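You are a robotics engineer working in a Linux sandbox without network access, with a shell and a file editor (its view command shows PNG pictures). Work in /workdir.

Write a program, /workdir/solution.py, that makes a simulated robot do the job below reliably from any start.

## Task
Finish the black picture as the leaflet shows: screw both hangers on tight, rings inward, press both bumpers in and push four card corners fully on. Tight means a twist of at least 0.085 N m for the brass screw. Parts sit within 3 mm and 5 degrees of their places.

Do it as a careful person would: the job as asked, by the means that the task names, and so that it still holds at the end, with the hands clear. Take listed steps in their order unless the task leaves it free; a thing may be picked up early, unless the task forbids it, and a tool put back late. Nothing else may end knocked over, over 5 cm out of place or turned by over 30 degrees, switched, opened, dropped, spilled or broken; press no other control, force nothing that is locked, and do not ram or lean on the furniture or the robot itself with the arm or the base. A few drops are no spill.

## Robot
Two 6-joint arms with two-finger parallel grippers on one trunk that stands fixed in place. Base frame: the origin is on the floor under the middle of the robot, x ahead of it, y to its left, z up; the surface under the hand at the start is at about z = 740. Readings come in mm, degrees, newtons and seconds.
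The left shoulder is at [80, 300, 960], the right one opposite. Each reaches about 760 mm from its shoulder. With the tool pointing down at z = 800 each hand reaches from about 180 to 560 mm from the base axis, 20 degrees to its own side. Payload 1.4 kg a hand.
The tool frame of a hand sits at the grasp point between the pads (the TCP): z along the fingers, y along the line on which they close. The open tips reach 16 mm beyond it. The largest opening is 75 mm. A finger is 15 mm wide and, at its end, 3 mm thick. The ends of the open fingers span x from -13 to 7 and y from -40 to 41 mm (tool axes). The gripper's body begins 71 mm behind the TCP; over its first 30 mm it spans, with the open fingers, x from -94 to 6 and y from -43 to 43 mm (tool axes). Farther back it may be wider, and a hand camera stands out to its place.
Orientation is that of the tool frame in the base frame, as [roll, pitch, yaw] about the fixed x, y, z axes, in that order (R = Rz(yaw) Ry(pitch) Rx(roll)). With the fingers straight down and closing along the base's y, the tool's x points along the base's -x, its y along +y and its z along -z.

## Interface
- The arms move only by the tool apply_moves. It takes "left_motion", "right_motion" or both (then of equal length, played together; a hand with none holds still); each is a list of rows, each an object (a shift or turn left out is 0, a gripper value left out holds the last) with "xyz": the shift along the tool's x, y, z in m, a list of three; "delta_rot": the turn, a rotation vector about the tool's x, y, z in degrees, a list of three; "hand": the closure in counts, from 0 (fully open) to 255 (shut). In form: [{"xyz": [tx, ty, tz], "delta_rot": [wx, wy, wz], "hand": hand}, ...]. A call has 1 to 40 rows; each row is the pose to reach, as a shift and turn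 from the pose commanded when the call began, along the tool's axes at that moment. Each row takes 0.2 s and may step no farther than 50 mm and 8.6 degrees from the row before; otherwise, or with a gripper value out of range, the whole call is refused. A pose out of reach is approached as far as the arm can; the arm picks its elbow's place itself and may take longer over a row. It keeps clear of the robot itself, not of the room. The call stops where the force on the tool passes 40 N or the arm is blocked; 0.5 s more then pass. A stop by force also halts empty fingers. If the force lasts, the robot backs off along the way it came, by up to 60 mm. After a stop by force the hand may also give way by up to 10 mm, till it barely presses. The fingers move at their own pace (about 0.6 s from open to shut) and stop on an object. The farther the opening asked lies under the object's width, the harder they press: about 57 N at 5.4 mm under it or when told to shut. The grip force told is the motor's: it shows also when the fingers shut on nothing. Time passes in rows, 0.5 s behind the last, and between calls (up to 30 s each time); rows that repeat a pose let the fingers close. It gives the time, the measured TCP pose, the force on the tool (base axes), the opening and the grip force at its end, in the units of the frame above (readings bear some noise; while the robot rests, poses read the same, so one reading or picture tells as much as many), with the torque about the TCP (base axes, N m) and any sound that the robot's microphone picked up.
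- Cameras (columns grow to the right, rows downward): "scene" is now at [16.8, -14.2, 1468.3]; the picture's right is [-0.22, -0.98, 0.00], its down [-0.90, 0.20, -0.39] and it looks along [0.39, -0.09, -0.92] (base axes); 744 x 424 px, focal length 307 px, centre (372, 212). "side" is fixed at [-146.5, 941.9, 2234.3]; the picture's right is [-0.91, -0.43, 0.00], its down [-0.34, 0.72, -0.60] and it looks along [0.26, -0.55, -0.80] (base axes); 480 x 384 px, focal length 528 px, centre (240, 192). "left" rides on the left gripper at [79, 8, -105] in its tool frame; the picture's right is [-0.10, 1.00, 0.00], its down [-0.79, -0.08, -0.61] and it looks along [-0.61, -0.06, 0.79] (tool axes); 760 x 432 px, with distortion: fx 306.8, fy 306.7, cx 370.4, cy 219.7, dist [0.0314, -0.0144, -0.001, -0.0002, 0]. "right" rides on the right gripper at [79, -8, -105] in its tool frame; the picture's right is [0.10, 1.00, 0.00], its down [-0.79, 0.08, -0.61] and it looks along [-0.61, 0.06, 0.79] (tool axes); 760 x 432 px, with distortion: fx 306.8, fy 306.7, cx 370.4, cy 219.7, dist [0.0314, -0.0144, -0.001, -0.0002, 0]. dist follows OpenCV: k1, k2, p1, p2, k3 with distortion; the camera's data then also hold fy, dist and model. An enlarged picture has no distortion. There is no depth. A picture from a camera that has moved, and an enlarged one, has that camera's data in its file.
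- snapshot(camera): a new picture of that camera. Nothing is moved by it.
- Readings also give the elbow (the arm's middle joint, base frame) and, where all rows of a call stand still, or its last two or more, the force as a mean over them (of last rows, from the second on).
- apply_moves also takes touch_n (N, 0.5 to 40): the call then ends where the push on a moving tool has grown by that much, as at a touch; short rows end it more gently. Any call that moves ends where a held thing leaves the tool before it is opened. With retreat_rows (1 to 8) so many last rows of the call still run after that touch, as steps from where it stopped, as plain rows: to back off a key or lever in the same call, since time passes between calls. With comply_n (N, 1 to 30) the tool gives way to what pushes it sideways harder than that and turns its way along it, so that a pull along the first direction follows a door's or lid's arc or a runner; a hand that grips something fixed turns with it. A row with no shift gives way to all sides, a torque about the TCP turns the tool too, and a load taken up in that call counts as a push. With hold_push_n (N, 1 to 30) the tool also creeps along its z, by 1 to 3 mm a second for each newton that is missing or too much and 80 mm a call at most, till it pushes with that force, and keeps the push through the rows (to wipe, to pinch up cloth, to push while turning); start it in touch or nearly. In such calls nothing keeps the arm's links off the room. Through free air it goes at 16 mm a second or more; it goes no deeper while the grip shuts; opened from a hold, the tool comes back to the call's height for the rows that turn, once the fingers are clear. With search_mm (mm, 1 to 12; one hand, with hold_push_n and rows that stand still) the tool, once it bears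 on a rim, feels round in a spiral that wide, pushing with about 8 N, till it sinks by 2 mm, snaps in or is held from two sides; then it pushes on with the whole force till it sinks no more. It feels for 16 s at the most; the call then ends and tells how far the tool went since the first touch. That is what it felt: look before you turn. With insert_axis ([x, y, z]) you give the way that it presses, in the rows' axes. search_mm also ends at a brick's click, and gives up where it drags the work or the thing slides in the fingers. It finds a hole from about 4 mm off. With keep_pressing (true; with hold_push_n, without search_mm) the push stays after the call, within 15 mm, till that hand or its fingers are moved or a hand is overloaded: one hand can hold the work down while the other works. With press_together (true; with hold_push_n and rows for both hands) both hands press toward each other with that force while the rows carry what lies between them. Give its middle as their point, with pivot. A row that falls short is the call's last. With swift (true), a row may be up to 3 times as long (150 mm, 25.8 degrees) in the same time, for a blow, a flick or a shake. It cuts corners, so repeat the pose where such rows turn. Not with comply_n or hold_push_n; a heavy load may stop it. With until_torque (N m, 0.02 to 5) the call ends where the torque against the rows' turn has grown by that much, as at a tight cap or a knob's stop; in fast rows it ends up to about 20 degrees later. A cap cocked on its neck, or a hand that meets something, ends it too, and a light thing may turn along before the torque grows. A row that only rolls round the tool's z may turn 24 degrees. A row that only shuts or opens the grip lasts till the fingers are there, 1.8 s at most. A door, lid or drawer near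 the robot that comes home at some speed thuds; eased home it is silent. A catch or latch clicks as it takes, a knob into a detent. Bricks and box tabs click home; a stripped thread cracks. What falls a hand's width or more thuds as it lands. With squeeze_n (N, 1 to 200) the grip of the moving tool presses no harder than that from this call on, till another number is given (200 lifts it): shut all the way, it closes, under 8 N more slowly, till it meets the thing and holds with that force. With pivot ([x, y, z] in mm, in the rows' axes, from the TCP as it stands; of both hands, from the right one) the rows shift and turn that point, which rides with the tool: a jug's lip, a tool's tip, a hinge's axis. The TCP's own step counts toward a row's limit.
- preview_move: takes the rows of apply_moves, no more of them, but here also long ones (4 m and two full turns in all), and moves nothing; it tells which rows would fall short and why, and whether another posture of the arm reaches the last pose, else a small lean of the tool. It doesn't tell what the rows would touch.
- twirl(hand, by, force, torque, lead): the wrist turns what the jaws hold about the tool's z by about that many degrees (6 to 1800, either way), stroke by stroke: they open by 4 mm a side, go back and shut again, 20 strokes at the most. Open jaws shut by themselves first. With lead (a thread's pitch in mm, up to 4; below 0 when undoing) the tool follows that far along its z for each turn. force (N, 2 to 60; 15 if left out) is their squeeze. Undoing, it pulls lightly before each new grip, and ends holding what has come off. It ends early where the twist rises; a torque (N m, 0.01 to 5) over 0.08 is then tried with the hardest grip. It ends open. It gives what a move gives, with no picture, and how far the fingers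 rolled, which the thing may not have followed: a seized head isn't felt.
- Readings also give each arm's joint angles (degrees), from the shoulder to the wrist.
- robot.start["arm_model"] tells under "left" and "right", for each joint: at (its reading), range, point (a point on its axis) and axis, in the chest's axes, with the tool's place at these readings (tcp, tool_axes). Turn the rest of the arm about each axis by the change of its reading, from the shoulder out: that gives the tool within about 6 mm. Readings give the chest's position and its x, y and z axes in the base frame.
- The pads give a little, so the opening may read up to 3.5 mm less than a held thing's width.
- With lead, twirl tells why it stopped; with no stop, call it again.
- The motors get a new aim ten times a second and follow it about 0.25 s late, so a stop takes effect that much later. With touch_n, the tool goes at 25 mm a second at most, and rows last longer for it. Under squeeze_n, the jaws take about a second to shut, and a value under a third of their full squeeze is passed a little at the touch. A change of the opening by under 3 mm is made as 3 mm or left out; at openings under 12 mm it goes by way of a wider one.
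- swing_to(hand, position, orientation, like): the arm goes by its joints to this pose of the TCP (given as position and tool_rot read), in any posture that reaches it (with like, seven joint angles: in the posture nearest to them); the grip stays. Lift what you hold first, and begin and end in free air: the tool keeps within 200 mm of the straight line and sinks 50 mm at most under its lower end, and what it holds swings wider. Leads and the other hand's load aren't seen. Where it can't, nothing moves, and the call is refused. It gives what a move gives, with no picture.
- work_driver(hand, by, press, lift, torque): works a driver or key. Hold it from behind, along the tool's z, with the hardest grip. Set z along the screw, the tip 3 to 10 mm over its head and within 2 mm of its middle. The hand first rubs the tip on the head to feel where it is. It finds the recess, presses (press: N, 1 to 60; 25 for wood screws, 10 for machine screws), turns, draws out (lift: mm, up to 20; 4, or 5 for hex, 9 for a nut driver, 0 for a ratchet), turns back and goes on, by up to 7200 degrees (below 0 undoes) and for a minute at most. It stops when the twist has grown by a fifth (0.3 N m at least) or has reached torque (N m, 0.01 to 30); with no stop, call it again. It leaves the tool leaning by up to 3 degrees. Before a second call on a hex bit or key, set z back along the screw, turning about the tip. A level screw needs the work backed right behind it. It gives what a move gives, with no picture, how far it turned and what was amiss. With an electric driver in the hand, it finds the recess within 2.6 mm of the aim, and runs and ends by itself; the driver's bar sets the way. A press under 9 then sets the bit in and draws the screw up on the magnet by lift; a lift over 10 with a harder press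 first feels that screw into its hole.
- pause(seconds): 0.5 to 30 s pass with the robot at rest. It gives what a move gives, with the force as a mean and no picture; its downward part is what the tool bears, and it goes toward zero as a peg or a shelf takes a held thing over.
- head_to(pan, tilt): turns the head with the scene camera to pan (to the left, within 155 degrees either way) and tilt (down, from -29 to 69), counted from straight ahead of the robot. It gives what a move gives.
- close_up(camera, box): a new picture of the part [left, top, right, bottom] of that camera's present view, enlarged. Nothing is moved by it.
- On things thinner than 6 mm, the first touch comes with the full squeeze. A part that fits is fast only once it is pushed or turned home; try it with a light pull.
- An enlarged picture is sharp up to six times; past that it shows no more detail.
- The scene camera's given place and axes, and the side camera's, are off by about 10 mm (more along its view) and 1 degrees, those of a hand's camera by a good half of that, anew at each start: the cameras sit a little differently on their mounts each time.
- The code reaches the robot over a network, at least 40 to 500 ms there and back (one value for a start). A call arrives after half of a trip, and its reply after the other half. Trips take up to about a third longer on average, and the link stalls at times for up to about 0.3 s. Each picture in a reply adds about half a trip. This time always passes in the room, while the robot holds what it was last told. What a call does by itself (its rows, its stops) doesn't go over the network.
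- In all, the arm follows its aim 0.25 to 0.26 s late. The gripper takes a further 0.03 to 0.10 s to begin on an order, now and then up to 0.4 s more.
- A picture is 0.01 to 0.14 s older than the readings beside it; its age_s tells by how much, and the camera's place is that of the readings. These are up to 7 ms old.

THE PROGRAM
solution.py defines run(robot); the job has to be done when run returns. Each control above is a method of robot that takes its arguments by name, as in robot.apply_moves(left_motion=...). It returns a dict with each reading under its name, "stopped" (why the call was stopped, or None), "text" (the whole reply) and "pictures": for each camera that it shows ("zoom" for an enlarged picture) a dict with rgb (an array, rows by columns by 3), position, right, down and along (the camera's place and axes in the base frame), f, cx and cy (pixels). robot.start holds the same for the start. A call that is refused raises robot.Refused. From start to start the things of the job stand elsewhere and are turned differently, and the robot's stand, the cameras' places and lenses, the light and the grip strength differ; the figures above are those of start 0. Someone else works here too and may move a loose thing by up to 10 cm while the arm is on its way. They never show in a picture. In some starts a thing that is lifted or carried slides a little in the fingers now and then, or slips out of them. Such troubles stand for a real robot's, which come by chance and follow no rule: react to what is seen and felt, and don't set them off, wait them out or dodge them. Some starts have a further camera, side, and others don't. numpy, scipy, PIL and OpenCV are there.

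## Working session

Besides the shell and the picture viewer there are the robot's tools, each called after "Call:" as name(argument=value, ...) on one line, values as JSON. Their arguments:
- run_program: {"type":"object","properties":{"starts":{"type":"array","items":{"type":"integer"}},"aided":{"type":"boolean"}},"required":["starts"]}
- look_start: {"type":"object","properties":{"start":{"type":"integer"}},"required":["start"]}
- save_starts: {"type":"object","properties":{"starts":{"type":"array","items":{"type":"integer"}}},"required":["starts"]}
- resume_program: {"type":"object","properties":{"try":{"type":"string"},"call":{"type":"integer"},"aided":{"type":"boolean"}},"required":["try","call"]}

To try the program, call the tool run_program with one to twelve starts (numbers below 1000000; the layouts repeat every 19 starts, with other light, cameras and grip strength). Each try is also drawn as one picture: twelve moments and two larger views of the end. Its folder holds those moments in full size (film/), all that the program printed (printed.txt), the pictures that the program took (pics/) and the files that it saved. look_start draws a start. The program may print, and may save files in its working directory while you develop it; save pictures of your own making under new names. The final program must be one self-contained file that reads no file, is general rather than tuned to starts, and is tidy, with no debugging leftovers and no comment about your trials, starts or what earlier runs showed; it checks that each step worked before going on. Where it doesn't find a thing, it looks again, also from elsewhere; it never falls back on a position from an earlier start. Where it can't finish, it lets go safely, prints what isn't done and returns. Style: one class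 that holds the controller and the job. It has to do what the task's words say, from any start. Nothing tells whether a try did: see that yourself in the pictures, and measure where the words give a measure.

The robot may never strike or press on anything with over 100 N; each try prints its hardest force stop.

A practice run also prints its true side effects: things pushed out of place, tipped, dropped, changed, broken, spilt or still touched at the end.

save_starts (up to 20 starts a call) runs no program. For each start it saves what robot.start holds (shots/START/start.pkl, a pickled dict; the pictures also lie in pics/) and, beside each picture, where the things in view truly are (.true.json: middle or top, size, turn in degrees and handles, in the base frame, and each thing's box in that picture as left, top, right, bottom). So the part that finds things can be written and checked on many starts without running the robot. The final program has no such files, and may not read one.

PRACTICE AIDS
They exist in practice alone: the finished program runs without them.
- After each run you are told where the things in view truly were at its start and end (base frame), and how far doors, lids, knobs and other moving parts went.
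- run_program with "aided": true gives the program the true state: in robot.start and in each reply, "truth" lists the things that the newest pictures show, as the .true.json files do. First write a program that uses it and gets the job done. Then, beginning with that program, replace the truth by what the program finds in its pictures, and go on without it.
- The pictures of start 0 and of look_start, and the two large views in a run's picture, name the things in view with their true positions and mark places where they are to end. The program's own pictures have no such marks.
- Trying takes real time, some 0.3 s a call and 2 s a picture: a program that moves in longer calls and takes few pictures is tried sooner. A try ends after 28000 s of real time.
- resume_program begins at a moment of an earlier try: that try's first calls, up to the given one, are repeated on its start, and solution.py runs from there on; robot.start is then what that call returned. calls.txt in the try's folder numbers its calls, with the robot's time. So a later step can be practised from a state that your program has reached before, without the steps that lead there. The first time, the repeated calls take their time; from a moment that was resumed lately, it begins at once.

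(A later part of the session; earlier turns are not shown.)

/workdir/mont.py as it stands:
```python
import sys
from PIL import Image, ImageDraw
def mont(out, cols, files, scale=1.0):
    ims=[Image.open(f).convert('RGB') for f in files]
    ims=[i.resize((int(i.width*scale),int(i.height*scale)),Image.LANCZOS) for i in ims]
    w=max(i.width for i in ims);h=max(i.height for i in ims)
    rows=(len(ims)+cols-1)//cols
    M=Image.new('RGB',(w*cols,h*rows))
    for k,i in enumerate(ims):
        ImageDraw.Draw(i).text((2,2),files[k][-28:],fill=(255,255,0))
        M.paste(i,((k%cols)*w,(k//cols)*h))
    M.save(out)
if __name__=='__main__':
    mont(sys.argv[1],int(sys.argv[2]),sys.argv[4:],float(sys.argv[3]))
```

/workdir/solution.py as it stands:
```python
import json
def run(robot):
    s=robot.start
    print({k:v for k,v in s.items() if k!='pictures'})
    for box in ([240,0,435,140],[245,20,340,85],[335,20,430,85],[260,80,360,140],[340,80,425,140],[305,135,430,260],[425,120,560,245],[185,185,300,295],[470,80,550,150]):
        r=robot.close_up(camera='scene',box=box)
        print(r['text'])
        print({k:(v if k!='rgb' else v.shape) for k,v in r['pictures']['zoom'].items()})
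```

View /workdir/pics/m1.png

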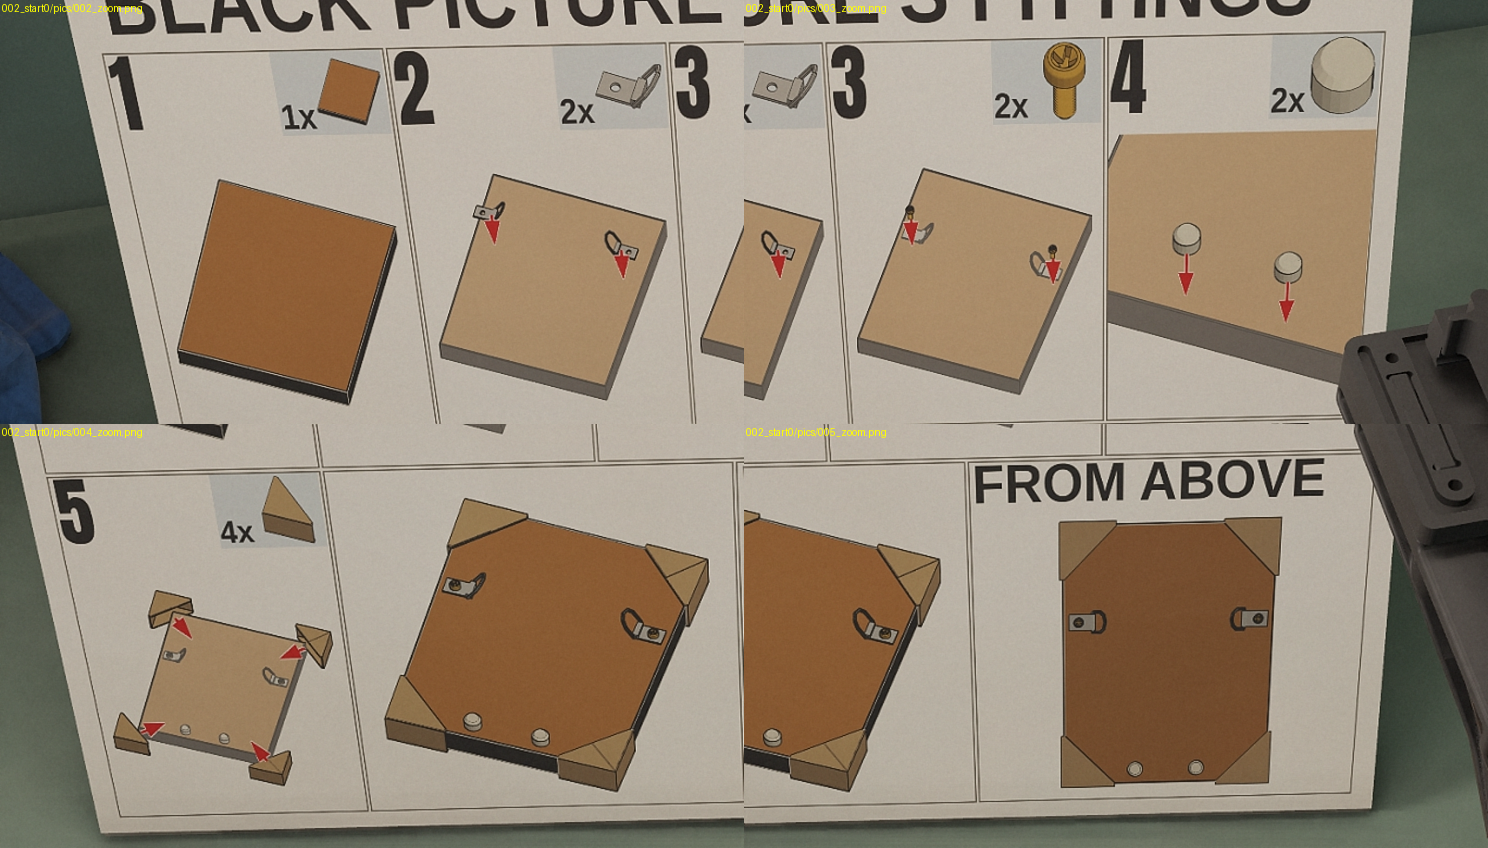

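View /workdir/pics/m2.png

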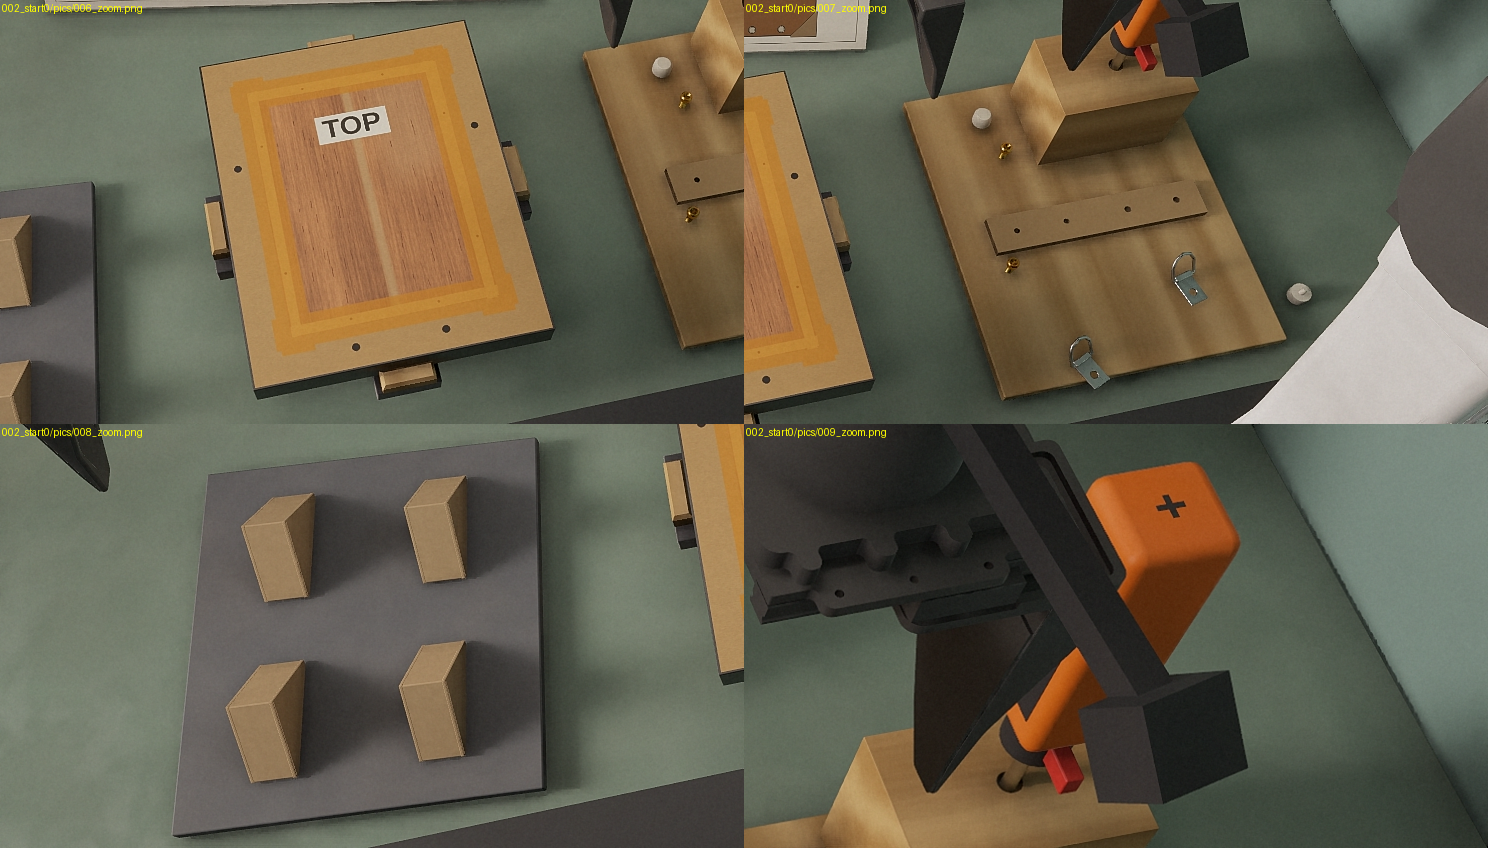

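```bash
cd /workdir; cat > lst.py <<'EOF'
import json,glob,pickle,sys
for s in map(int,sys.argv[1:]):
    seen={}
    for f in sorted(glob.glob(f'shots/{s}/pics/*.true.json')):
        for t in json.load(open(f))['things']:
            seen[(t['name'],tuple(t['centre']))]=t
    st=pickle.load(open(f'shots/{s}/start.pkl','rb'))
    print('== start',s,list(st['pictures']),st['left_position'],st['right_position'],st['head pan, tilt'],st['chest position'])
    out=[]
    for k in sorted(seen):
        t=seen[k]
        nm=t['name'].replace('electric cross screwdriver','drv').replace('corner protector','cp').replace('black picture ','').replace('picture ','').replace('brass ','').replace('wall ','').replace('strap ','')[:10]
        out.append(f"{nm}{[int(v) for v in t['centre']]} y{t.get('yaw','')} t{t.get('tilt',t.get('now'))}".replace('.0','').replace(', ',','))
    print('; '.join(out))
EOF
python3 lst.py $(seq 0 18)
```

```text
== start 0 ['scene', 'right', 'left', 'side'] [310.1, 301.6, 1023.9] [319.7, -233.0, 1023.4] [-12.8, 66.7] [-0.0, 0.0, 960.2]
frame[350,-66,813] y-90 t0; screw[311,-306,759] y37 t0; screw[408,-333,759] y83 t0; corner boa[329,253,745] y-95 t0; cp[267,208,754] y175 t90; cp[275,308,754] y175 t90; cp[382,199,754] y175 t90; cp[391,298,754] y175 t90; drv[430,-410,910] y-90 t0; drv shaft[430,-411,806] y t-0; cradle[350,-66,777] y-90 t0; hanger[227,-336,762] y23 t0; hanger[274,-434,762] y14 t0; bumper[249,-518,748] y-101 t180; bumper[441,-325,759] y-62 t0; way bar (g[425,-410,859] y t5
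== start 1 ['scene', 'right', 'left', 'side'] [307.1, 301.7, 1023.3] [225.5, -499.3, 1023.1] [-9.7, 62.3] [0.0, -0.0, 959.9]
screw[394,-350,759] y-105 t0; screw[555,-303,759] y163 t0; corner boa[475,246,745] y-92 t0; cp[415,198,754] y178 t90; cp[418,298,754] y178 t90; cp[531,194,754] y178 t90; cp[534,294,754] y178 t90; drv[572,-413,910] y-96 t0; drv shaft[572,-414,806] y t-0; hanger boa[491,-375,748] y-96 t0; hanger[349,-331,751] y-7 t0; hanger[432,-417,762] y-158 t0; tool block[572,-414,786] y-96 t0; bumper[483,-404,759] y84 t0; way bar (g[567,-413,859] y t5
== start 2 ['scene', 'right', 'left', 'side'] [306.9, 301.8, 1023.0] [304.5, -251.7, 1023.5] [-1.4, 57.6] [0.0, -0.0, 960.1]
frame[550,-66,813] y-90 t0; screw[436,-372,759] y-175 t0; screw[570,-290,759] y-49 t0; corner boa[557,243,745] y-89 t0; cp[499,293,754] y-179 t90; cp[500,193,754] y-179 t90; cp[615,294,754] y-179 t90; cp[616,194,754] y-179 t90; drv[615,-417,910] y-91 t0; hanger boa[531,-387,748] y-91 t0; cradle[550,-66,777] y-90 t0; hanger[380,-379,751] y19 t0; hanger[447,-436,762] y-5 t0; bumper[465,-298,759] y70 t0; bumper[555,-379,759] y170 t0; way bar (g[610,-417,859] y t5
== start 3 ['scene', 'right', 'left', 'side'] [259.6, 463.1, 1020.7] [262.5, -460.5, 1020.6] [4.9, 56.3] [-0.1, -0.1, 960.0]
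screw[413,-301,748] y65 t12; screw[455,-203,759] y160 t0; corner boa[541,357,745] y-88 t0; cp[481,405,754] y-178 t90; cp[485,305,754] y-178 t90; cp[597,409,754] y-178 t90; cp[601,309,754] y-178 t90; drv[630,-310,910] y-90 t0; hanger boa[545,-281,748] y-90 t0; hanger[392,-227,751] y1 t0; hanger[486,-323,762] y127 t0; bumper[406,-262,748] y10 t0; bumper[441,-419,748] y-169 t180
== start 4 ['scene', 'right', 'left', 'side'] [305.1, 299.8, 1023.0] [311.8, -241.7, 1023.8] [-19.5, 60.2] [-0.1, -0.0, 960.0]
frame[500,-116,813] y-90 t0; screw[524,-490,759] y22 t0; screw[550,-339,759] y167 t0; corner boa[480,199,745] y-89 t0; cp[422,248,754] y-179 t90; cp[423,148,754] y-179 t90; cp[538,250,754] y-179 t90; cp[539,150,754] y-179 t90; drv[580,-460,910] y-90 t0; hanger boa[495,-431,748] y-90 t0; cradle[500,-116,777] y-90 t0; hanger[380,-404,762] y88 t0; hanger[439,-393,762] y-105 t0; tool block[580,-461,786] y-90 t0; bumper[355,-473,748] y150 t0; bumper[410,-551,748] y135 t0
== start 5 ['scene', 'right', 'left', 'side'] [290.0, 423.0, 1021.7] [228.1, -498.3, 1022.9] [-8.1, 46.1] [-0.1, 0.0, 959.9]
screw[498,-364,759] y-97 t0; screw[572,-299,759] y-37 t0; corner boa[554,242,745] y-93 t0; cp[493,195,754] y177 t90; cp[498,294,754] y177 t90; cp[609,189,754] y177 t90; cp[614,289,754] y177 t90; drv[639,-426,910] y-90 t0; hanger boa[555,-397,748] y-90 t0; hanger[385,-353,751] y156 t0; hanger[480,-432,762] y-90 t0; bumper[445,-346,759] y-121 t0; bumper[453,-477,759] y-49 t0; way bar (g[635,-427,859] y t5
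== start 6 ['scene', 'right', 'left', 'side'] [305.9, 300.5, 1022.3] [293.9, -409.3, 1023.5] [-9.7, 65.8] [-0.1, 0.1, 959.8]
frame[350,-116,813] y-90 t0; screw[347,-548,748] y61 t0; screw[368,-375,759] y164 t0; corner boa[360,197,745] y-89 t0; cp[301,246,754] y-179 t90; cp[303,146,754] y-179 t90; cp[416,249,754] y-179 t90; cp[419,149,754] y-179 t90; drv[430,-460,910] y-90 t0; drv shaft[430,-461,806] y t-0; hanger boa[345,-431,748] y-90 t0; hanger[193,-391,751] y-180 t60; hanger[254,-409,762] y90 t0; tool block[430,-461,786] y-90 t0; bumper[397,-343,759] y-171 t0; way bar (g[425,-460,859] y t5
== start 7 ['scene', 'right', 'left', 'side'] [282.6, 433.2, 1021.7] [237.7, -489.5, 1022.8] [5.4, 59.7] [0.0, -0.2, 959.9]
screw[451,-370,759] y-9 t0; screw[586,-251,759] y-40 t0; corner boa[493,294,745] y-99 t0; cp[428,254,754] y171 t90; cp[444,352,754] y171 t90; cp[543,236,754] y171 t90; cp[558,334,754] y171 t90; drv[580,-360,910] y-90 t0; drv shaft[580,-360,806] y t-0; hanger boa[495,-331,748] y-90 t0; hanger[371,-273,762] y164 t0; hanger[518,-380,762] y-85 t0; tool block[580,-361,786] y-90 t0; bumper[369,-366,759] y49 t0; way bar (g[575,-360,859] y t5
== start 8 ['scene', 'right', 'left', 'side'] [305.9, 301.3, 1022.9] [301.6, -374.1, 1023.8] [-32.4, 67.4] [0.0, 0.0, 960.1]
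frame[450,-166,813] y-90 t0; screw[302,-425,748] y78 t0; screw[541,-400,759] y52 t0; corner boa[435,140,745] y-85 t0; cp[373,185,754] y-175 t90; cp[381,86,754] y-175 t90; cp[489,195,754] y-175 t90; cp[497,95,754] y-175 t90; drv[530,-510,910] y-90 t0; hanger boa[445,-481,748] y-90 t0; cradle[450,-166,777] y-90 t0; hanger[323,-533,762] y88 t0; hanger[407,-506,762] y-89 t0; tool block[530,-511,786] y-90 t0; bumper[469,-516,759] y-103 t0; bumper[569,-406,759] y-101 t0
== start 9 ['scene', 'right', 'left', 'side'] [306.4, 300.0, 1023.6] [229.6, -497.8, 1024.8] [-21.0, 47.7] [0.1, -0.0, 960.0]
screw[596,-284,759] y158 t0; corner boa[510,251,745] y-97 t0; cp[446,208,754] y173 t90; cp[458,307,754] y173 t90; cp[561,194,754] y173 t90; cp[573,293,754] y173 t90; drv[573,-418,910] y-91 t0; drv shaft[573,-419,806] y t-0; hanger boa[489,-388,748] y-91 t0; hanger[427,-434,762] y-56 t0; hanger[444,-359,762] y-37 t0; tool block[573,-419,786] y-91 t0; bumper[387,-304,759] y-77 t0; bumper[603,-333,759] y106 t0; way bar (g[568,-418,859] y t5
== start 10 ['scene', 'right', 'left', 'side'] [306.0, 300.7, 1023.0] [238.0, -490.7, 1022.9] [-8.4, 62.9] [0.1, 0.0, 960.0]
frame[400,-16,813] y-90 t0; screw[346,-351,759] y68 t0; screw[520,-266,759] y-152 t0; corner boa[406,298,745] y-95 t0; cp[344,253,754] y175 t90; cp[353,353,754] y175 t90; cp[459,243,754] y175 t90; cp[468,342,754] y175 t90; drv[486,-368,910] y-94 t0; hanger boa[404,-333,748] y-94 t0; hanger[249,-355,751] y-128 t0; hanger[348,-303,762] y-173 t0; tool block[486,-369,786] y-94 t0; bumper[295,-361,759] y157 t0; bumper[311,-461,748] y-78 t180; way bar (g[481,-368,859] y t5
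== start 11 ['scene', 'right', 'left', 'side'] [306.3, 301.7, 1023.7] [287.0, -272.2, 1023.7] [-8.9, 63.9] [0.0, 0.0, 960.0]
frame[400,-66,813] y-90 t0; screw[274,-375,759] y72 t0; screw[440,-496,759] y-157 t0; corner boa[406,250,745] y-87 t0; cp[345,296,754] y-177 t90; cp[351,197,754] y-177 t90; cp[461,303,754] y-177 t90; cp[466,203,754] y-177 t90; drv[476,-422,910] y-92 t0; drv shaft[477,-422,806] y t-0; hanger boa[393,-390,748] y-92 t0; hanger[246,-437,751] y1 t0; hanger[340,-392,762] y107 t0; bumper[283,-327,759] y4 t0; bumper[302,-278,759] y47 t0; way bar (g[472,-422,859] y t5
== start 12 ['scene', 'right', 'left', 'side'] [306.7, 299.8, 1023.3] [326.7, -307.4, 1023.5] [-18.5, 68.8] [0.1, 0.1, 959.9]
frame[400,-66,813] y-90 t0; screw[347,-461,759] y-130 t0; screw[439,-331,759] y93 t0; corner boa[396,238,745] y-96 t0; cp[333,194,754] y174 t90; cp[343,294,754] y174 t90; cp[448,182,754] y174 t90; cp[458,282,754] y174 t90; drv[480,-410,910] y-90 t0; hanger boa[395,-381,748] y-90 t0; hanger[238,-404,751] y81 t0; hanger[309,-445,762] y104 t0; tool block[480,-411,786] y-90 t0; bumper[353,-419,759] y-36 t0; bumper[413,-517,748] y-47 t180; way bar (g[475,-410,859] y t5
== start 13 ['scene', 'right', 'left', 'side'] [307.1, 300.0, 1023.2] [267.5, -351.3, 1023.5] [-18.0, 62.5] [-0.0, 0.1, 960.0]
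frame[400,-166,813] y-90 t0; screw[292,-417,759] y-151 t0; screw[449,-433,759] y23 t0; corner boa[389,137,745] y-85 t0; cp[327,182,754] y-175 t90; cp[336,82,754] y-175 t90; cp[442,192,754] y-175 t90; cp[451,93,754] y-175 t90; drv[487,-509,910] y-88 t0; hanger boa[401,-482,748] y-88 t0; cradle[400,-166,777] y-90 t0; hanger[318,-468,762] y34 t0; hanger[513,-421,762] y-16 t0; tool block[487,-510,786] y-88 t0; bumper[260,-451,748] y76 t0; bumper[335,-366,748] y67 t0
== start 14 ['scene', 'right', 'left', 'side'] [263.0, 75.0, 1024.4] [300.9, -143.7, 1023.7] [-5.9, 62.3] [0.0, -0.0, 960.0]
frame[450,-16,813] y-90 t0; screw[465,-250,759] y-142 t0; screw[492,-298,759] y115 t0; corner boa[420,290,745] y-87 t0; cp[359,337,754] y-177 t90; cp[364,237,754] y-177 t90; cp[475,343,754] y-177 t90; cp[480,243,754] y-177 t90; drv[539,-376,910] y-91 t0; hanger boa[455,-346,748] y-91 t0; cradle[450,-16,777] y-90 t0; hanger[323,-346,762] y-15 t0; hanger[377,-356,762] y-176 t0; bumper[433,-258,759] y-103 t0; bumper[480,-346,759] y-104 t0; way bar (g[534,-376,859] y t5
== start 15 ['scene', 'right', 'left', 'side'] [305.7, 301.0, 1023.7] [214.2, -513.2, 1023.6] [-25.1, 57.1] [-0.0, -0.1, 960.0]
screw[603,-324,759] y179 t0; screw[609,-382,759] y0 t0; corner boa[494,197,745] y-86 t0; cp[433,243,754] y-176 t90; cp[440,143,754] y-176 t90; cp[549,251,754] y-176 t90; cp[556,152,754] y-176 t90; drv[580,-460,910] y-90 t0; drv shaft[580,-460,806] y t-0; hanger boa[495,-431,748] y-90 t0; hanger[344,-470,751] y161 t60; hanger[346,-408,751] y-126 t0; tool block[580,-461,786] y-90 t0; bumper[435,-520,759] y11 t0; bumper[543,-377,759] y-121 t0; way bar (g[575,-460,859] y t5
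== start 16 ['scene', 'right', 'left', 'side'] [305.8, 300.0, 1022.8] [274.4, -190.7, 1023.7] [4.6, 65.7] [-0.0, -0.1, 960.0]
frame[400,-16,813] y-90 t0; screw[276,-263,759] y-114 t0; screw[281,-332,759] y164 t0; corner boa[377,291,745] y-88 t0; cp[317,339,754] y-178 t90; cp[321,239,754] y-178 t90; cp[433,344,754] y-178 t90; cp[437,244,754] y-178 t90; drv[480,-360,910] y-90 t0; hanger boa[395,-331,748] y-90 t0; cradle[400,-16,777] y-90 t0; hanger[239,-348,751] y-80 t0; hanger[336,-332,762] y-147 t0; tool block[480,-361,786] y-90 t0; bumper[273,-300,759] y82 t0; bumper[340,-197,748] y-4 t180
== start 17 ['scene', 'right', 'left', 'side'] [255.6, 98.6, 1023.7] [299.1, -149.1, 1023.5] [-3.3, 62.4] [-0.1, 0.1, 959.9]
frame[400,34,813] y-90 t0; screw[330,-361,759] y78 t0; screw[331,-269,759] y-55 t0; cp[330,392,754] y-179 t90; cp[331,292,754] y-179 t90; cp[446,393,754] y-179 t90; cp[447,293,754] y-179 t90; drv[482,-311,910] y-90 t0; drv shaft[482,-312,806] y t-0; hanger boa[397,-282,748] y-90 t0; cradle[400,34,777] y-90 t0; hanger[272,-317,762] y84 t0; hanger[279,-255,762] y144 t0; bumper[321,-328,759] y-51 t0; bumper[516,-202,759] y-24 t0; way bar (g[477,-311,859] y t5
== start 18 ['scene', 'right', 'left', 'side'] [308.4, 303.3, 1022.9] [274.2, -192.6, 1023.8] [-18.5, 67.9] [0.2, 0.1, 960.1]
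frame[350,-66,813] y-90 t0; screw[293,-262,748] y-116 t0; screw[371,-352,759] y44 t0; corner boa[344,233,745] y-90 t0; cp[286,184,754] y180 t90; cp[287,284,754] y180 t90; cp[402,183,754] y180 t90; cp[403,283,754] y180 t90; drv[430,-410,910] y-90 t0; drv shaft[430,-411,806] y t-0; hanger boa[345,-381,748] y-90 t0; cradle[350,-66,777] y-90 t0; hanger[200,-422,751] y135 t60; hanger[298,-334,762] y71 t0; tool block[430,-411,786] y-90 t0; way bar (g[425,-410,859] y t5
```

```bash
cd /workdir; python3 mont.py pics/m1.png 2 1 shots/{1,2,3,4,5,6}/pics/000_scene.png
```

```text
(no output)
```

View /workdir/pics/m1.png

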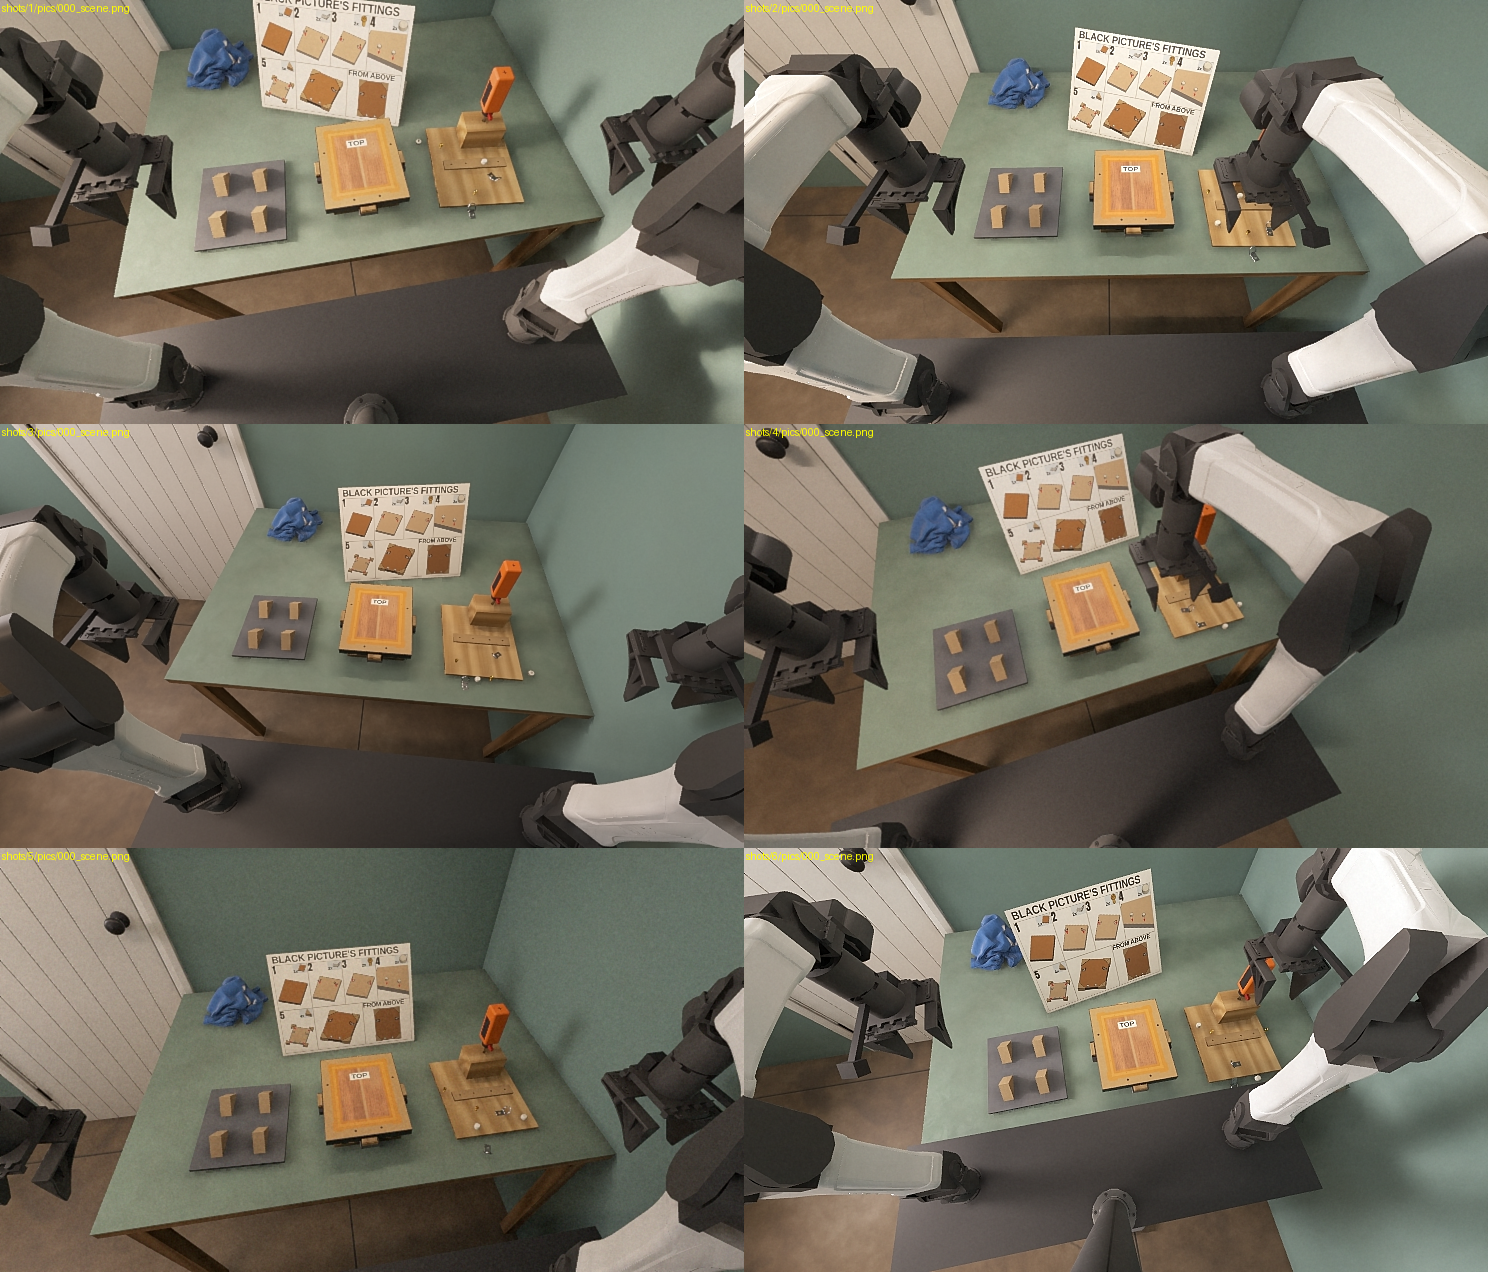

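```bash
cd /workdir; mkdir -p dev; cat > dev/base0.py <<'EOF'
import numpy as np, cv2, pickle, time
from scipy.spatial.transform import Rotation as Rot
np.set_printoptions(precision=2,suppress=True,linewidth=200)
DOWN=np.diag([-1.,1,-1])
def rz(a): return Rot.from_euler('z',a,degrees=True).as_matrix()
def ry(a): return Rot.from_euler('y',a,degrees=True).as_matrix()
def rx(a): return Rot.from_euler('x',a,degrees=True).as_matrix()
class B:
    def __init__(s,robot):
        s.r=robot; s.last=robot.start; s.log=[]; s.cmd={h:s.pose(h) for h in('left','right')}
    def pose(s,h):
        return np.array(s.last[h+'_position'],float),Rot.from_euler('xyz',s.last[h+'_tool_rot'],degrees=True).as_matrix()
    def call(s,name,tag=None,**k):
        t=time.time()
        r=getattr(s.r,name)(**k)
        if 'left_position' in r: s.last=r
        e={a:b for a,b in r.items() if a!='pictures'}
        e['pictures']={c:{a:b for a,b in p.items() if a!='rgb'} for c,p in r.get('pictures',{}).items()}
        e['name']=name;e['tag']=tag;e['wall']=time.time()-t;e['state']={a:b for a,b in s.last.items() if a not in('pictures','text')}
        e['cmd']=dict(s.cmd)
        s.log.append(e)
        return r
    def rows(s,h,ways,step=30,ang=8,hand=None):
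        p0,R0=s.cmd[h]; rows=[]; pa,Ra=p0,R0
        for p,R in ways:
            p=np.array(p,float)
            w=Rot.from_matrix(Ra.T@R).as_rotvec()
            n=max(1,int(np.ceil(max(np.linalg.norm(p-pa)/step,np.degrees(np.linalg.norm(w))/ang))))
            for i in range(1,n+1):
                pi=pa+(p-pa)*i/n; Ri=Ra@Rot.from_rotvec(w*i/n).as_matrix()
                row={'xyz':(R0.T@(pi-p0)/1000).tolist(),'delta_rot':Rot.from_matrix(R0.T@Ri).as_rotvec(degrees=True).tolist()}
                if hand is not None: row['hand']=hand
                rows.append(row)
            pa,Ra=p,R
        s.cmd[h]=(pa,Ra)
        return rows
    def go(s,h,p,R=None,step=30,hand=None,tag=None,**k):
        if R is None: R=s.cmd[h][1]
        return s.path(h,[(p,R)],step=step,hand=hand,tag=tag,**k)
    def path(s,h,ways,step=30,hand=None,tag=None,**k):
        r=s.call('apply_moves',tag=tag,**{h+'_motion':s.rows(h,ways,step,hand=hand)},**k)
        s.rep(h,tag)
        return r
    def rep(s,h,tag=''):
        r=s.last;p,R=s.pose(h);pc,Rc=s.cmd[h]
        print(tag,'t%.1f'%r['clock'],h[0],'p',p,'err',p-pc,'rot',Rot.from_matrix(R@Rc.T).as_rotvec(degrees=True),'F',r[h+'_contact_force'],'w',r[h+'_grip_width'],r[h+'_grasp_force'],r['stopped'] or '')
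    def save(s):
        pickle.dump({'log':s.log,'start':{a:b for a,b in s.r.start.items() if a!='pictures'}},open('log.pkl','wb'))
EOF
cat > dev/e1.py <<'EOF'
def run(robot):
    b=B(robot); h='right'
    t0=time.time()
    r=b.go(h,[350,-66,960],DOWN); print(r['text'],list(r['pictures']),list(r))
    r=b.call('snapshot',camera=h); print(r['text'],list(r))
    c=np.array([350,-66,880.])
    b.go(h,c)
    for ax in range(3):
        for d in (1,2,3,4,6,8,10,9,8,6,4,2,0):
            p=c.copy();p[ax]+=d
            b.go(h,p,tag=f'ax{ax} {d}')
    b.call('pause',seconds=3);b.rep(h,'pause')
    for g in (60,120,180,220,240,255):
        b.path(h,[(c,DOWN)]*2,hand=g,tag=f'g{g}')
        b.call('snapshot',camera=h)
    b.call('close_up',camera=h,box=[290,150,450,260])
    b.call('snapshot',camera='scene')
    b.call('close_up',camera='scene',box=[300,110,440,230])
    print([(e['name'],round(e['wall'],2)) for e in b.log], time.time()-t0)
    b.save()
EOF
cat dev/base0.py dev/e1.py > solution.py
```

```text
(no output)
```

Call:
run_program(starts=[0], aided=true)

```text
start 0: the program ran to its end; ended at 57 s after 58 calls; force stops 0; side effects: none; picture: runs/003_start0/film.png
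truly, at the start (base frame, mm): corner protector middle [275.0, 308.0, 754.0], turned 175.0 degrees; corner protector middle [267.0, 208.0, 754.0], turned 175.0 degrees; corner protector middle [382.0, 199.0, 754.0], turned 175.0 degrees; corner protector middle [391.0, 298.0, 754.0], turned 175.0 degrees; strap hanger middle [227.0, -336.0, 762.0], turned 23.0 degrees; strap hanger middle [274.0, -434.0, 762.0], turned 14.0 degrees; brass screw middle [311.0, -306.0, 759.0], turned 37.0 degrees; wall bumper middle [441.0, -325.0, 759.0], turned -62.0 degrees; brass screw middle [408.0, -333.0, 759.0], turned 83.0 degrees; wall bumper middle [249.0, -518.0, 748.0], turned -101.0 degrees; electric cross screwdriver middle [430.0, -410.0, 910.0], turned -90.0 degrees; way bar (green end pushed in: it drives in; red: o middle [425.0, -410.0, 859.0], slid to 5.0 (shut -5.0, open 5.0); black picture frame middle [350.0, -66.0, 813.0], turned -90.0 degrees; corner board middle [329.0, 253.0, 745.0], turned -95.0 degrees; electric cross screwdriver shaft middle [430.0, -411.0, 806.0], turned to -0.0 degrees (shut 0.0, open 360.0); picture cradle middle [350.0, -66.0, 777.0], turned -90.0 degrees
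truly, at the end (base frame, mm): corner protector middle [275.0, 308.0, 754.0], turned 175.0 degrees; corner protector middle [267.0, 208.0, 754.0], turned 175.0 degrees; corner protector middle [382.0, 199.0, 754.0], turned 175.0 degrees; corner protector middle [391.0, 298.0, 754.0], turned 175.0 degrees; strap hanger middle [227.0, -336.0, 762.0], turned 23.0 degrees; brass screw middle [311.0, -306.0, 759.0], turned 37.0 degrees; wall bumper middle [441.0, -325.0, 759.0], turned -62.0 degrees; brass screw middle [408.0, -333.0, 759.0], turned 83.0 degrees; black picture frame middle [350.0, -66.0, 813.0], turned -90.0 degrees; picture cradle middle [350.0, -66.0, 777.0], turned -90.0 degrees; corner board middle [329.0, 253.0, 745.0], turned -95.0 degrees; hanger leaflet middle [669.0, -67.0, 873.0], turned -100.0 degrees; hanger board middle [345.0, -381.0, 748.0], turned -90.0 degrees; electric cross screwdriver middle [430.0, -410.0, 910.0], turned -90.0 degrees; tool block middle [430.0, -411.0, 786.0], turned -90.0 degrees
truly, parts that move: way bar (green end pushed in: it drives in; red: o slides from -5 (shut) to 5 (open) mm: 5 at the start, 5 to 5 on the way, 5 at the end; electric cross screwdriver shaft turns from 0 (shut) to 360 (open) degrees: -0 at the start, -0 to -0 on the way, -0 at the end
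.1 r p [349.3 -65.2 886.2] err [-0.7  0.8  0.2] rot [-0.1  0.2 -0.1] F [-2.3, -1.2, -0.9] w 75.0 0.0 
ax2 4 t40.1 r p [348.6 -64.9 884.4] err [-1.4  1.1  0.4] rot [-0.   0.1  0. ] F [-1.0, -0.8, 0.3] w 75.0 0.0 
ax2 2 t41.0 r p [348.5 -66.5 881.7] err [-1.5 -0.5 -0.3] rot [-0.1  0.2 -0.1] F [0.2, 1.1, 0.3] w 75.0 0.1 
ax2 0 t42.0 r p [349.5 -65.7 880.7] err [-0.5  0.3  0.7] rot [ 0.1 -0.1 -0.1] F [0.7, 0.1, 0.7] w 75.0 0.0 
pause t45.7 r p [349.5 -65.8 880.7] err [-0.5  0.2  0.7] rot [ 0.1 -0.  -0.1] F [-0.6, 1.5, 0.5] w 75.0 0.1 
g60 t47.1 r p [349.2 -66.1 879.5] err [-0.8 -0.1 -0.5] rot [-0.   0.  -0.1] F [0.9, 1.2, 0.1] w 57.0 0.0 
g120 t48.8 r p [349.2 -66.1 879.5] err [-0.8 -0.1 -0.5] rot [-0.   0.  -0.1] F [-0.3, 0.0, 0.1] w 40.0 0.1 
g180 t50.6 r p [349.3 -66.2 879.4] err [-0.7 -0.2 -0.6] rot [-0.   0.  -0.1] F [-0.9, 0.1, 0.0] w 22.1 0.2 
g220 t52.3 r p [349.3 -66.2 879.4] err [-0.7 -0.2 -0.6] rot [-0.   0.  -0.1] F [-1.0, -1.0, -0.3] w 10.0 0.0 
g240 t53.8 r p [349.2 -66.1 879.5] err [-0.8 -0.1 -0.5] rot [-0.   0.  -0.1] F [-0.5, -1.0, -0.6] w 4.0 0.0 
g255 t55.4 r p [349.3 -66.2 879.4] err [-0.7 -0.2 -0.6] rot [-0.   0.  -0.1] F [-0.1, -1.2, 0.8] w 0.0 43.2 
[('apply_moves', 1.99), ('snapshot', 1.36), ('apply_moves', 1.42), ('apply_moves', 0.86), ('apply_moves', 0.88), ('apply_moves', 1.39), ('apply_moves', 0.89), ('apply_moves', 0.88), ('apply_moves', 0.85), ('apply_moves', 0.87), ('apply_moves', 0.89), ('apply_moves', 1.52), ('apply_moves', 0.9), ('apply_moves', 0.9), ('apply_moves', 0.83), ('apply_moves', 0.84), ('apply_moves', 0.91), ('apply_moves', 1.48), ('apply_moves', 0.91), ('apply_moves', 0.86), ('apply_moves', 0.82), ('apply_moves', 0.88), ('apply_moves', 0.81), ('apply_moves', 1.36), ('apply_moves', 0.83), ('apply_moves', 0.87), ('apply_moves', 0.82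), ('apply_moves', 0.95), ('apply_moves', 0.86), ('apply_moves', 1.41), ('apply_moves', 0.83), ('apply_moves', 0.96), ('apply_moves', 0.9), ('apply_moves', 0.94), ('apply_moves', 1.47), ('apply_moves', 0.96), ('apply_moves', 0.87), ('apply_moves', 0.87), ('apply_moves', 0.83), ('apply_moves', 0.84), ('apply_moves', 1.44), ('apply_moves', 0.89), ('pause', 3.03), ('apply_moves', 1.75), ('snapshot', 1.35), ('apply_moves', 1.32), ('snapshot', 1.32), ('apply_moves', 1.29), ('snapshot', 1.31), ('apply_moves', 1.49), ('snapshot', 1.35), ('apply_moves', 1.15), ('snapshot', 1.31), ('apply_moves', 1.17), ('snapshot', 1.24), ('close_up', 1.19), ('snapshot', 1.18), ('close_up', 0.96)] 65.2951774597168
```

```bash
cd /workdir; D=$(ls -d runs/*|tail -1); cut -c1-600 $D/printed.txt; ls $D/pics | grep png | tr '\n' ' '
```

```text
None t2.1 r p [348.2 -69.3 958.3] err [-1.8 -3.3 -1.7] rot [-0.2  0.3  0.1] F [-4.7, -3.6, -2.6] w 75.0 0.0 
clock: 2.1
left_position: [310.2, 301.8, 1023.9]
left_tool_rot: [179.8, 1.2, -180.0]
left_contact_force: [0.2, 0.5, -0.2]
left_wrist_torque: [-0.01, -0.03, 0.0]
left_grip_width: 75.0
left_grasp_force: 0.2
left_joint angles: [-0.2, 4.4, 0.0, 89.8, 84.5, 90.2, -0.2]
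left_elbow: [100.1, 300.0, 1222.9]
right_position: [348.2, -69.3, 958.3]
right_tool_rot: [-179.8, -0.3, -179.9]
right_contact_force: [-4.7, -3.6, -2.6]
right_wrist_torque: [0.0, -0.01, 0.05]
right_grip_width: 75.0
right_grasp_force: 0.0
right_joint angles: [34.8, 30.5, 0.0, 70.8, 79.1, 90.0, 34.7]
right_elbow: [185.9, -212.2, 1187.1]
right joints allow a turn about the tool's z of: [80.0, -160.0]
chest position: [-0.0, 0.0, 960.2]
chest axes: [[1.0, 0.0, 0.0], [0.0, 1.0, 0.0], [0.0, 0.0, 1.0]]
head pan, tilt: [-12.8, 66.7] [] ['stopped', 'text', 'clock', 'left_position', 'left_tool_rot', 'left_contact_force', 'left_wrist_torque', 'left_grip_width', 'left_grasp_force', 'left_joint angles', 'left_elbow', 'right_position', 'right_tool_rot', 'right_contact_force', 'right_wrist_torque', 'right_grip_width', 'right_grasp_force', 'right_joint angles', 'right_elbow', "right joints allow a turn about the tool's z of", 'chest position', 'chest axes', 'head pan, tilt', 'truth', 'pictures']
taken ['stopped', 'text', 'taken', 'truth', 'pictures']
None t3.9 r p [350.3 -64.9 882.1] err [0.3 1.1 2.1] rot [ 0.1 -0.2  0.1] F [4.3, 3.1, 1.0] w 75.0 0.0 
ax0 1 t4.9 r p [350.4 -65.8 881.5] err [-0.6  0.2  1.5] rot [ 0.2 -0.1  0. ] F [0.5, 0.1, 1.4] w 75.0 0.0 
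ax0 2 t5.8 r p [350.3 -65.9 881.5] err [-1.7  0.1  1.5] rot [ 0.1 -0.1  0. ] F [-1.0, -0.5, 0.7] w 75.0 0.0 
ax0 3 t6.8 r p [351.1 -65.6 880.7] err [-1.9  0.4  0.7] rot [ 0. -0. -0.] F [-5.3, -3.8, -0.5] w 75.0 0.1 
ax0 4 t7.8 r p [352.7 -65.4 881.5] err [-1.3  0.6  1.5] rot [ 0.1 -0.1 -0.1] F [-2.9, -2.1, -0.3] w 75.0 0.1 
ax0 6 t8.8 r p [354.7 -64.9 880.9] err [-1.3  1.1  0.9] rot [ 0.2 -0.2 -0.1] F [-3.0, -0.6, -0.7] w 75.0 0.0 
ax0 8 t9.7 r p [356.2 -65.6 881.4] err [-1.8  0.4  1.4] rot [ 0.2 -0.2 -0.1] F [-2.3, -1.0, -0.3] w 75.0 0.1 
ax0 10 t10.7 r p [359.4 -65.3 880.9] err [-0.6  0.7  0.9] rot [ 0.2 -0.2 -0.1] F [-2.1, -0.3, -0.2] w 75.0 0.0 
ax0 9 t11.6 r p [359.2 -64.8 880.9] err [0.2 1.2 0.9] rot [ 0.2 -0.3 -0.1] F [1.0, 0.5, 0.0] w 75.0 0.1 
ax0 8 t12.7 r p [356.5 -65.3 879.2] err [-1.5  0.7 -0.8] rot [-0.1  0.1  0.1] F [-2.6, -2.2, -1.1] w 75.0 0.0 
ax0 6 t13.6 r p [356.2 -67.3 878.4] err [ 0.2 -1.3 -1.6] rot [-0.2  0.3 -0.1] F [-3.5, -2.4, -0.9] w 75.0 0.1 
ax0 4 t14.6 r p [354.8 -66.2 878.7] err [ 0.8 -0.2 -1.3] rot [-0.2  0.3  0.1] F [0.7, 0.6, -0.1] w 75.0 0.1 
ax0 2 t15.5 r p [351.8 -66.5 879.6] err [-0.2 -0.5 -0.4] rot [-0.2  0.3  0.1] F [2.0, 0.7, -0.4] w 75.0 0.1 
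ax0 0 t16.5 r p [349.9 -67.3 878.8] err [-0.1 -1.3 -1.2] rot [-0.2  0.4  0.1] F [1.5, 0.2, -0.2] w 75.0 0.1 
ax1 1 t17.5 r p [349.3 -66.2 878.7] err [-0.7 -1.2 -1.3] rot [-0.2  0.4  0.1] F [1.6, 0.9, 0.5] w 75.0 0.0 
ax1 2 t18.6 r p [349.  -65.9 878.7] err [-1.  -1.9 -1.3] rot [-0.2  0.4  0.1] F [0.8, -0.6, -0.6] w 75.0 0.0 
ax1 3 t19.6 r p [348.8 -64.4 879.3] err [-1.2 -1.4 -0.7] rot [-0.2  0.3  0.1] F [-2.2, -1.5, -0.9] w 75.0 0.1 
ax1 4 t20.5 r p [348.9 -64.3 879.4] err [-1.1 -2.3 -0.6] rot [-0.2  0.3  0.1] F [-0.6, -1.6, -1.7] w 75.0 0.1 
ax1 6 t21.4 r p [350.1 -61.9 880.9] err [ 0.1 -1.9  0.9] rot [0.1 0.  0. ] F [-4.3, -2.5, -1.3] w 75.0 0.2 
ax1 8 t22.4 r p [350.3 -59.6 880.7] err [ 0.3 -1.6  0.7] rot [ 0.2 -0.1  0.1] F [-1.7, -1.3, -0.6] w 75.0 0.0 
ax1 10 t23.4 r p [350.1 -57.9 881.6] err [ 0.1 -1.9  1.6] rot [ 0.2 -0.2  0.1] F [-1.6, -1.4, -0.1] w 75.0 0.0 
ax1 9 t24.3 r p [350.1 -57.8 881.7] err [ 0.1 -0.8  1.7] rot [ 0.2 -0.2  0.1] F [-0.1, -0.6, 0.0] w 75.0 0.1 
ax1 8 t25.3 r p [350.6 -58.6 881.8] err [ 0.6 -0.6  1.8] rot [ 0.2 -0.2  0. ] F [-3.6, -2.8, -1.4] w 75.0 0.1 
ax1 6 t26.3 r p [350.  -58.9 881.3] err [0.  1.1 1.3] rot [ 0.1 -0.1  0. ] F [1.0, 0.4, -0.1] w 75.0 0.1 
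ax1 4 t27.2 r p [350.4 -61.9 880.3] err [0.4 0.1 0.3] rot [ 0.   0.1 -0.1] F [2.9, 1.7, 0.3] w 75.0 0.1 
ax1 2 t28.2 r p [349.8 -64.2 878.5] err [-0.2 -0.2 -1.5] rot [-0.2  0.3 -0.1] F [0.5, 1.4, -0.4] w 75.0 0.1 
ax1 0 t29.2 r p [349.6 -65.  878.4] err [-0.4  1.  -1.6] rot [-0.2  0.3 -0.2] F [4.9, 4.7, -0.2] w 75.0 0.1 
ax2 1 t30.1 r p [349.8 -64.8 878.7] err [-0.2  1.2 -2.3] rot [-0.1  0.3 -0.2] F [1.1, 1.0, -0.8] w 75.0 0.1 
ax2 2 t31.0 r p [349.3 -65.4 879.5] err [-0.7  0.6 -2.5] rot [-0.2  0.4 -0.2] F [1.0, 1.9, -1.2] w 75.0 0.1 
ax2 3 t32.1 r p [349.4 -65.1 879.3] err [-0.6  0.9 -3.7] rot [-0.2  0.3 -0.2] F [0.1, 1.1, -0.6] w 75.0 0.2 
ax2 4 t33.1 r p [349.1 -65.2 879.4] err [-0.9  0.8 -4.6] rot [-0.2  0.4 -0.1] F [0.4, 0.6, -1.6] w 75.0 0.2 
ax2 6 t34.2 r p [348.6 -65.9 881.6] err [-1.4  0.1 -4.4] rot [-0.3  0.4 -0.1] F [0.2, 0.5, -0.7] w 75.0 0.0 
ax2 8 t35.2 r p [348.2 -66.6 884.5] err [-1.8 -0.6 -3.5] rot [-0.3  0.5 -0.1] F [-2.0, -1.3, -0.8] w 75.0 0.0 
ax2 10 t36.2 r p [348.5 -66.6 886.7] err [-1.5 -0.6 -3.3] rot [-0.3  0.4 -0.1] F [-3.6, -2.0, -2.2] w 75.0 0.0 
ax2 9 t37.2 r p [348.6 -65.8 886.6] err [-1.4  0.2 -2.4] rot [-0.2  0.3 -0.1] F [-1.3, -0.8, -1.4] w 75.0 0.0 
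ax2 8 t38.2 r p [349.  -66.1 886.6] err [-1.  -0.1 -1.4] rot [-0.2  0.3 -0.1] F [0.5, 1.1, -0.5] w 75.0 0.2 
ax2 6 t39.1 r p [349.3 -65.2 886.2] err [-0.7  0.8  0.2] rot [-0.1  0.2 -0.1] F [-2.3, -1.2, -0.9] w 75.0 0.0 
ax2 4 t40.1 r p [348.6 -64.9 884.4] err [-1.4  1.1  0.4] rot [-0.   0.1  0. ] F [-1.0, -0.8, 0.3] w 75.0 0.0 
ax2 2 t41.0 r p [348.5 -66.5 881.7] err [-1.5 -0.5 -0.3] rot [-0.1  0.2 -0.1] F [0.2, 1.1, 0.3] w 75.0 0.1 
ax2 0 t42.0 r p [349.5 -65.7 880.7] err [-0.5  0.3  0.7] rot [ 0.1 -0.1 -0.1] F [0.7, 0.1, 0.7] w 75.0 0.0 
pause t45.7 r p [349.5 -65.8 880.7] err [-0.5  0.2  0.7] rot [ 0.1 -0.  -0.1] F [-0.6, 1.5, 0.5] w 75.0 0.1 
g60 t47.1 r p [349.2 -66.1 879.5] err [-0.8 -0.1 -0.5] rot [-0.   0.  -0.1] F [0.9, 1.2, 0.1] w 57.0 0.0 
g120 t48.8 r p [349.2 -66.1 879.5] err [-0.8 -0.1 -0.5] rot [-0.   0.  -0.1] F [-0.3, 0.0, 0.1] w 40.0 0.1 
g180 t50.6 r p [349.3 -66.2 879.4] err [-0.7 -0.2 -0.6] rot [-0.   0.  -0.1] F [-0.9, 0.1, 0.0] w 22.1 0.2 
g220 t52.3 r p [349.3 -66.2 879.4] err [-0.7 -0.2 -0.6] rot [-0.   0.  -0.1] F [-1.0, -1.0, -0.3] w 10.0 0.0 
g240 t53.8 r p [349.2 -66.1 879.5] err [-0.8 -0.1 -0.5] rot [-0.   0.  -0.1] F [-0.5, -1.0, -0.6] w 4.0 0.0 
g255 t55.4 r p [349.3 -66.2 879.4] err [-0.7 -0.2 -0.6] rot [-0.   0.  -0.1] F [-0.1, -1.2, 0.8] w 0.0 43.2 
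[('apply_moves', 1.99), ('snapshot', 1.36), ('apply_moves', 1.42), ('apply_moves', 0.86), ('apply_moves', 0.88), ('apply_moves', 1.39), ('apply_moves', 0.89), ('apply_moves', 0.88), ('apply_moves', 0.85), ('apply_moves', 0.87), ('apply_moves', 0.89), ('apply_moves', 1.52), ('apply_moves', 0.9), ('apply_moves', 0.9), ('apply_moves', 0.83), ('apply_moves', 0.84), ('apply_moves', 0.91), ('apply_moves', 1.48), ('apply_moves', 0.91), ('apply_moves', 0.86), ('apply_moves', 0.82), ('apply_moves', 0.88), ('apply_moves', 0.81), ('apply_moves', 1.36), ('apply_moves', 0.83), ('apply_moves', 0.87), ('appl
000_left.png 000_right.png 000_scene.png 000_side.png 002_right.png 053_right.png 055_right.png 057_right.png 060_right.png 062_right.png 064_right.png 065_zoom.png 067_scene.png 068_zoom.png 
```

```bash
cd /workdir; P=runs/003_start0/pics; python3 mont.py pics/m1.png 2 1 $P/{002_right,055_right,060_right,065_zoom,067_scene,068_zoom}.png
```

```text
(no output)
```

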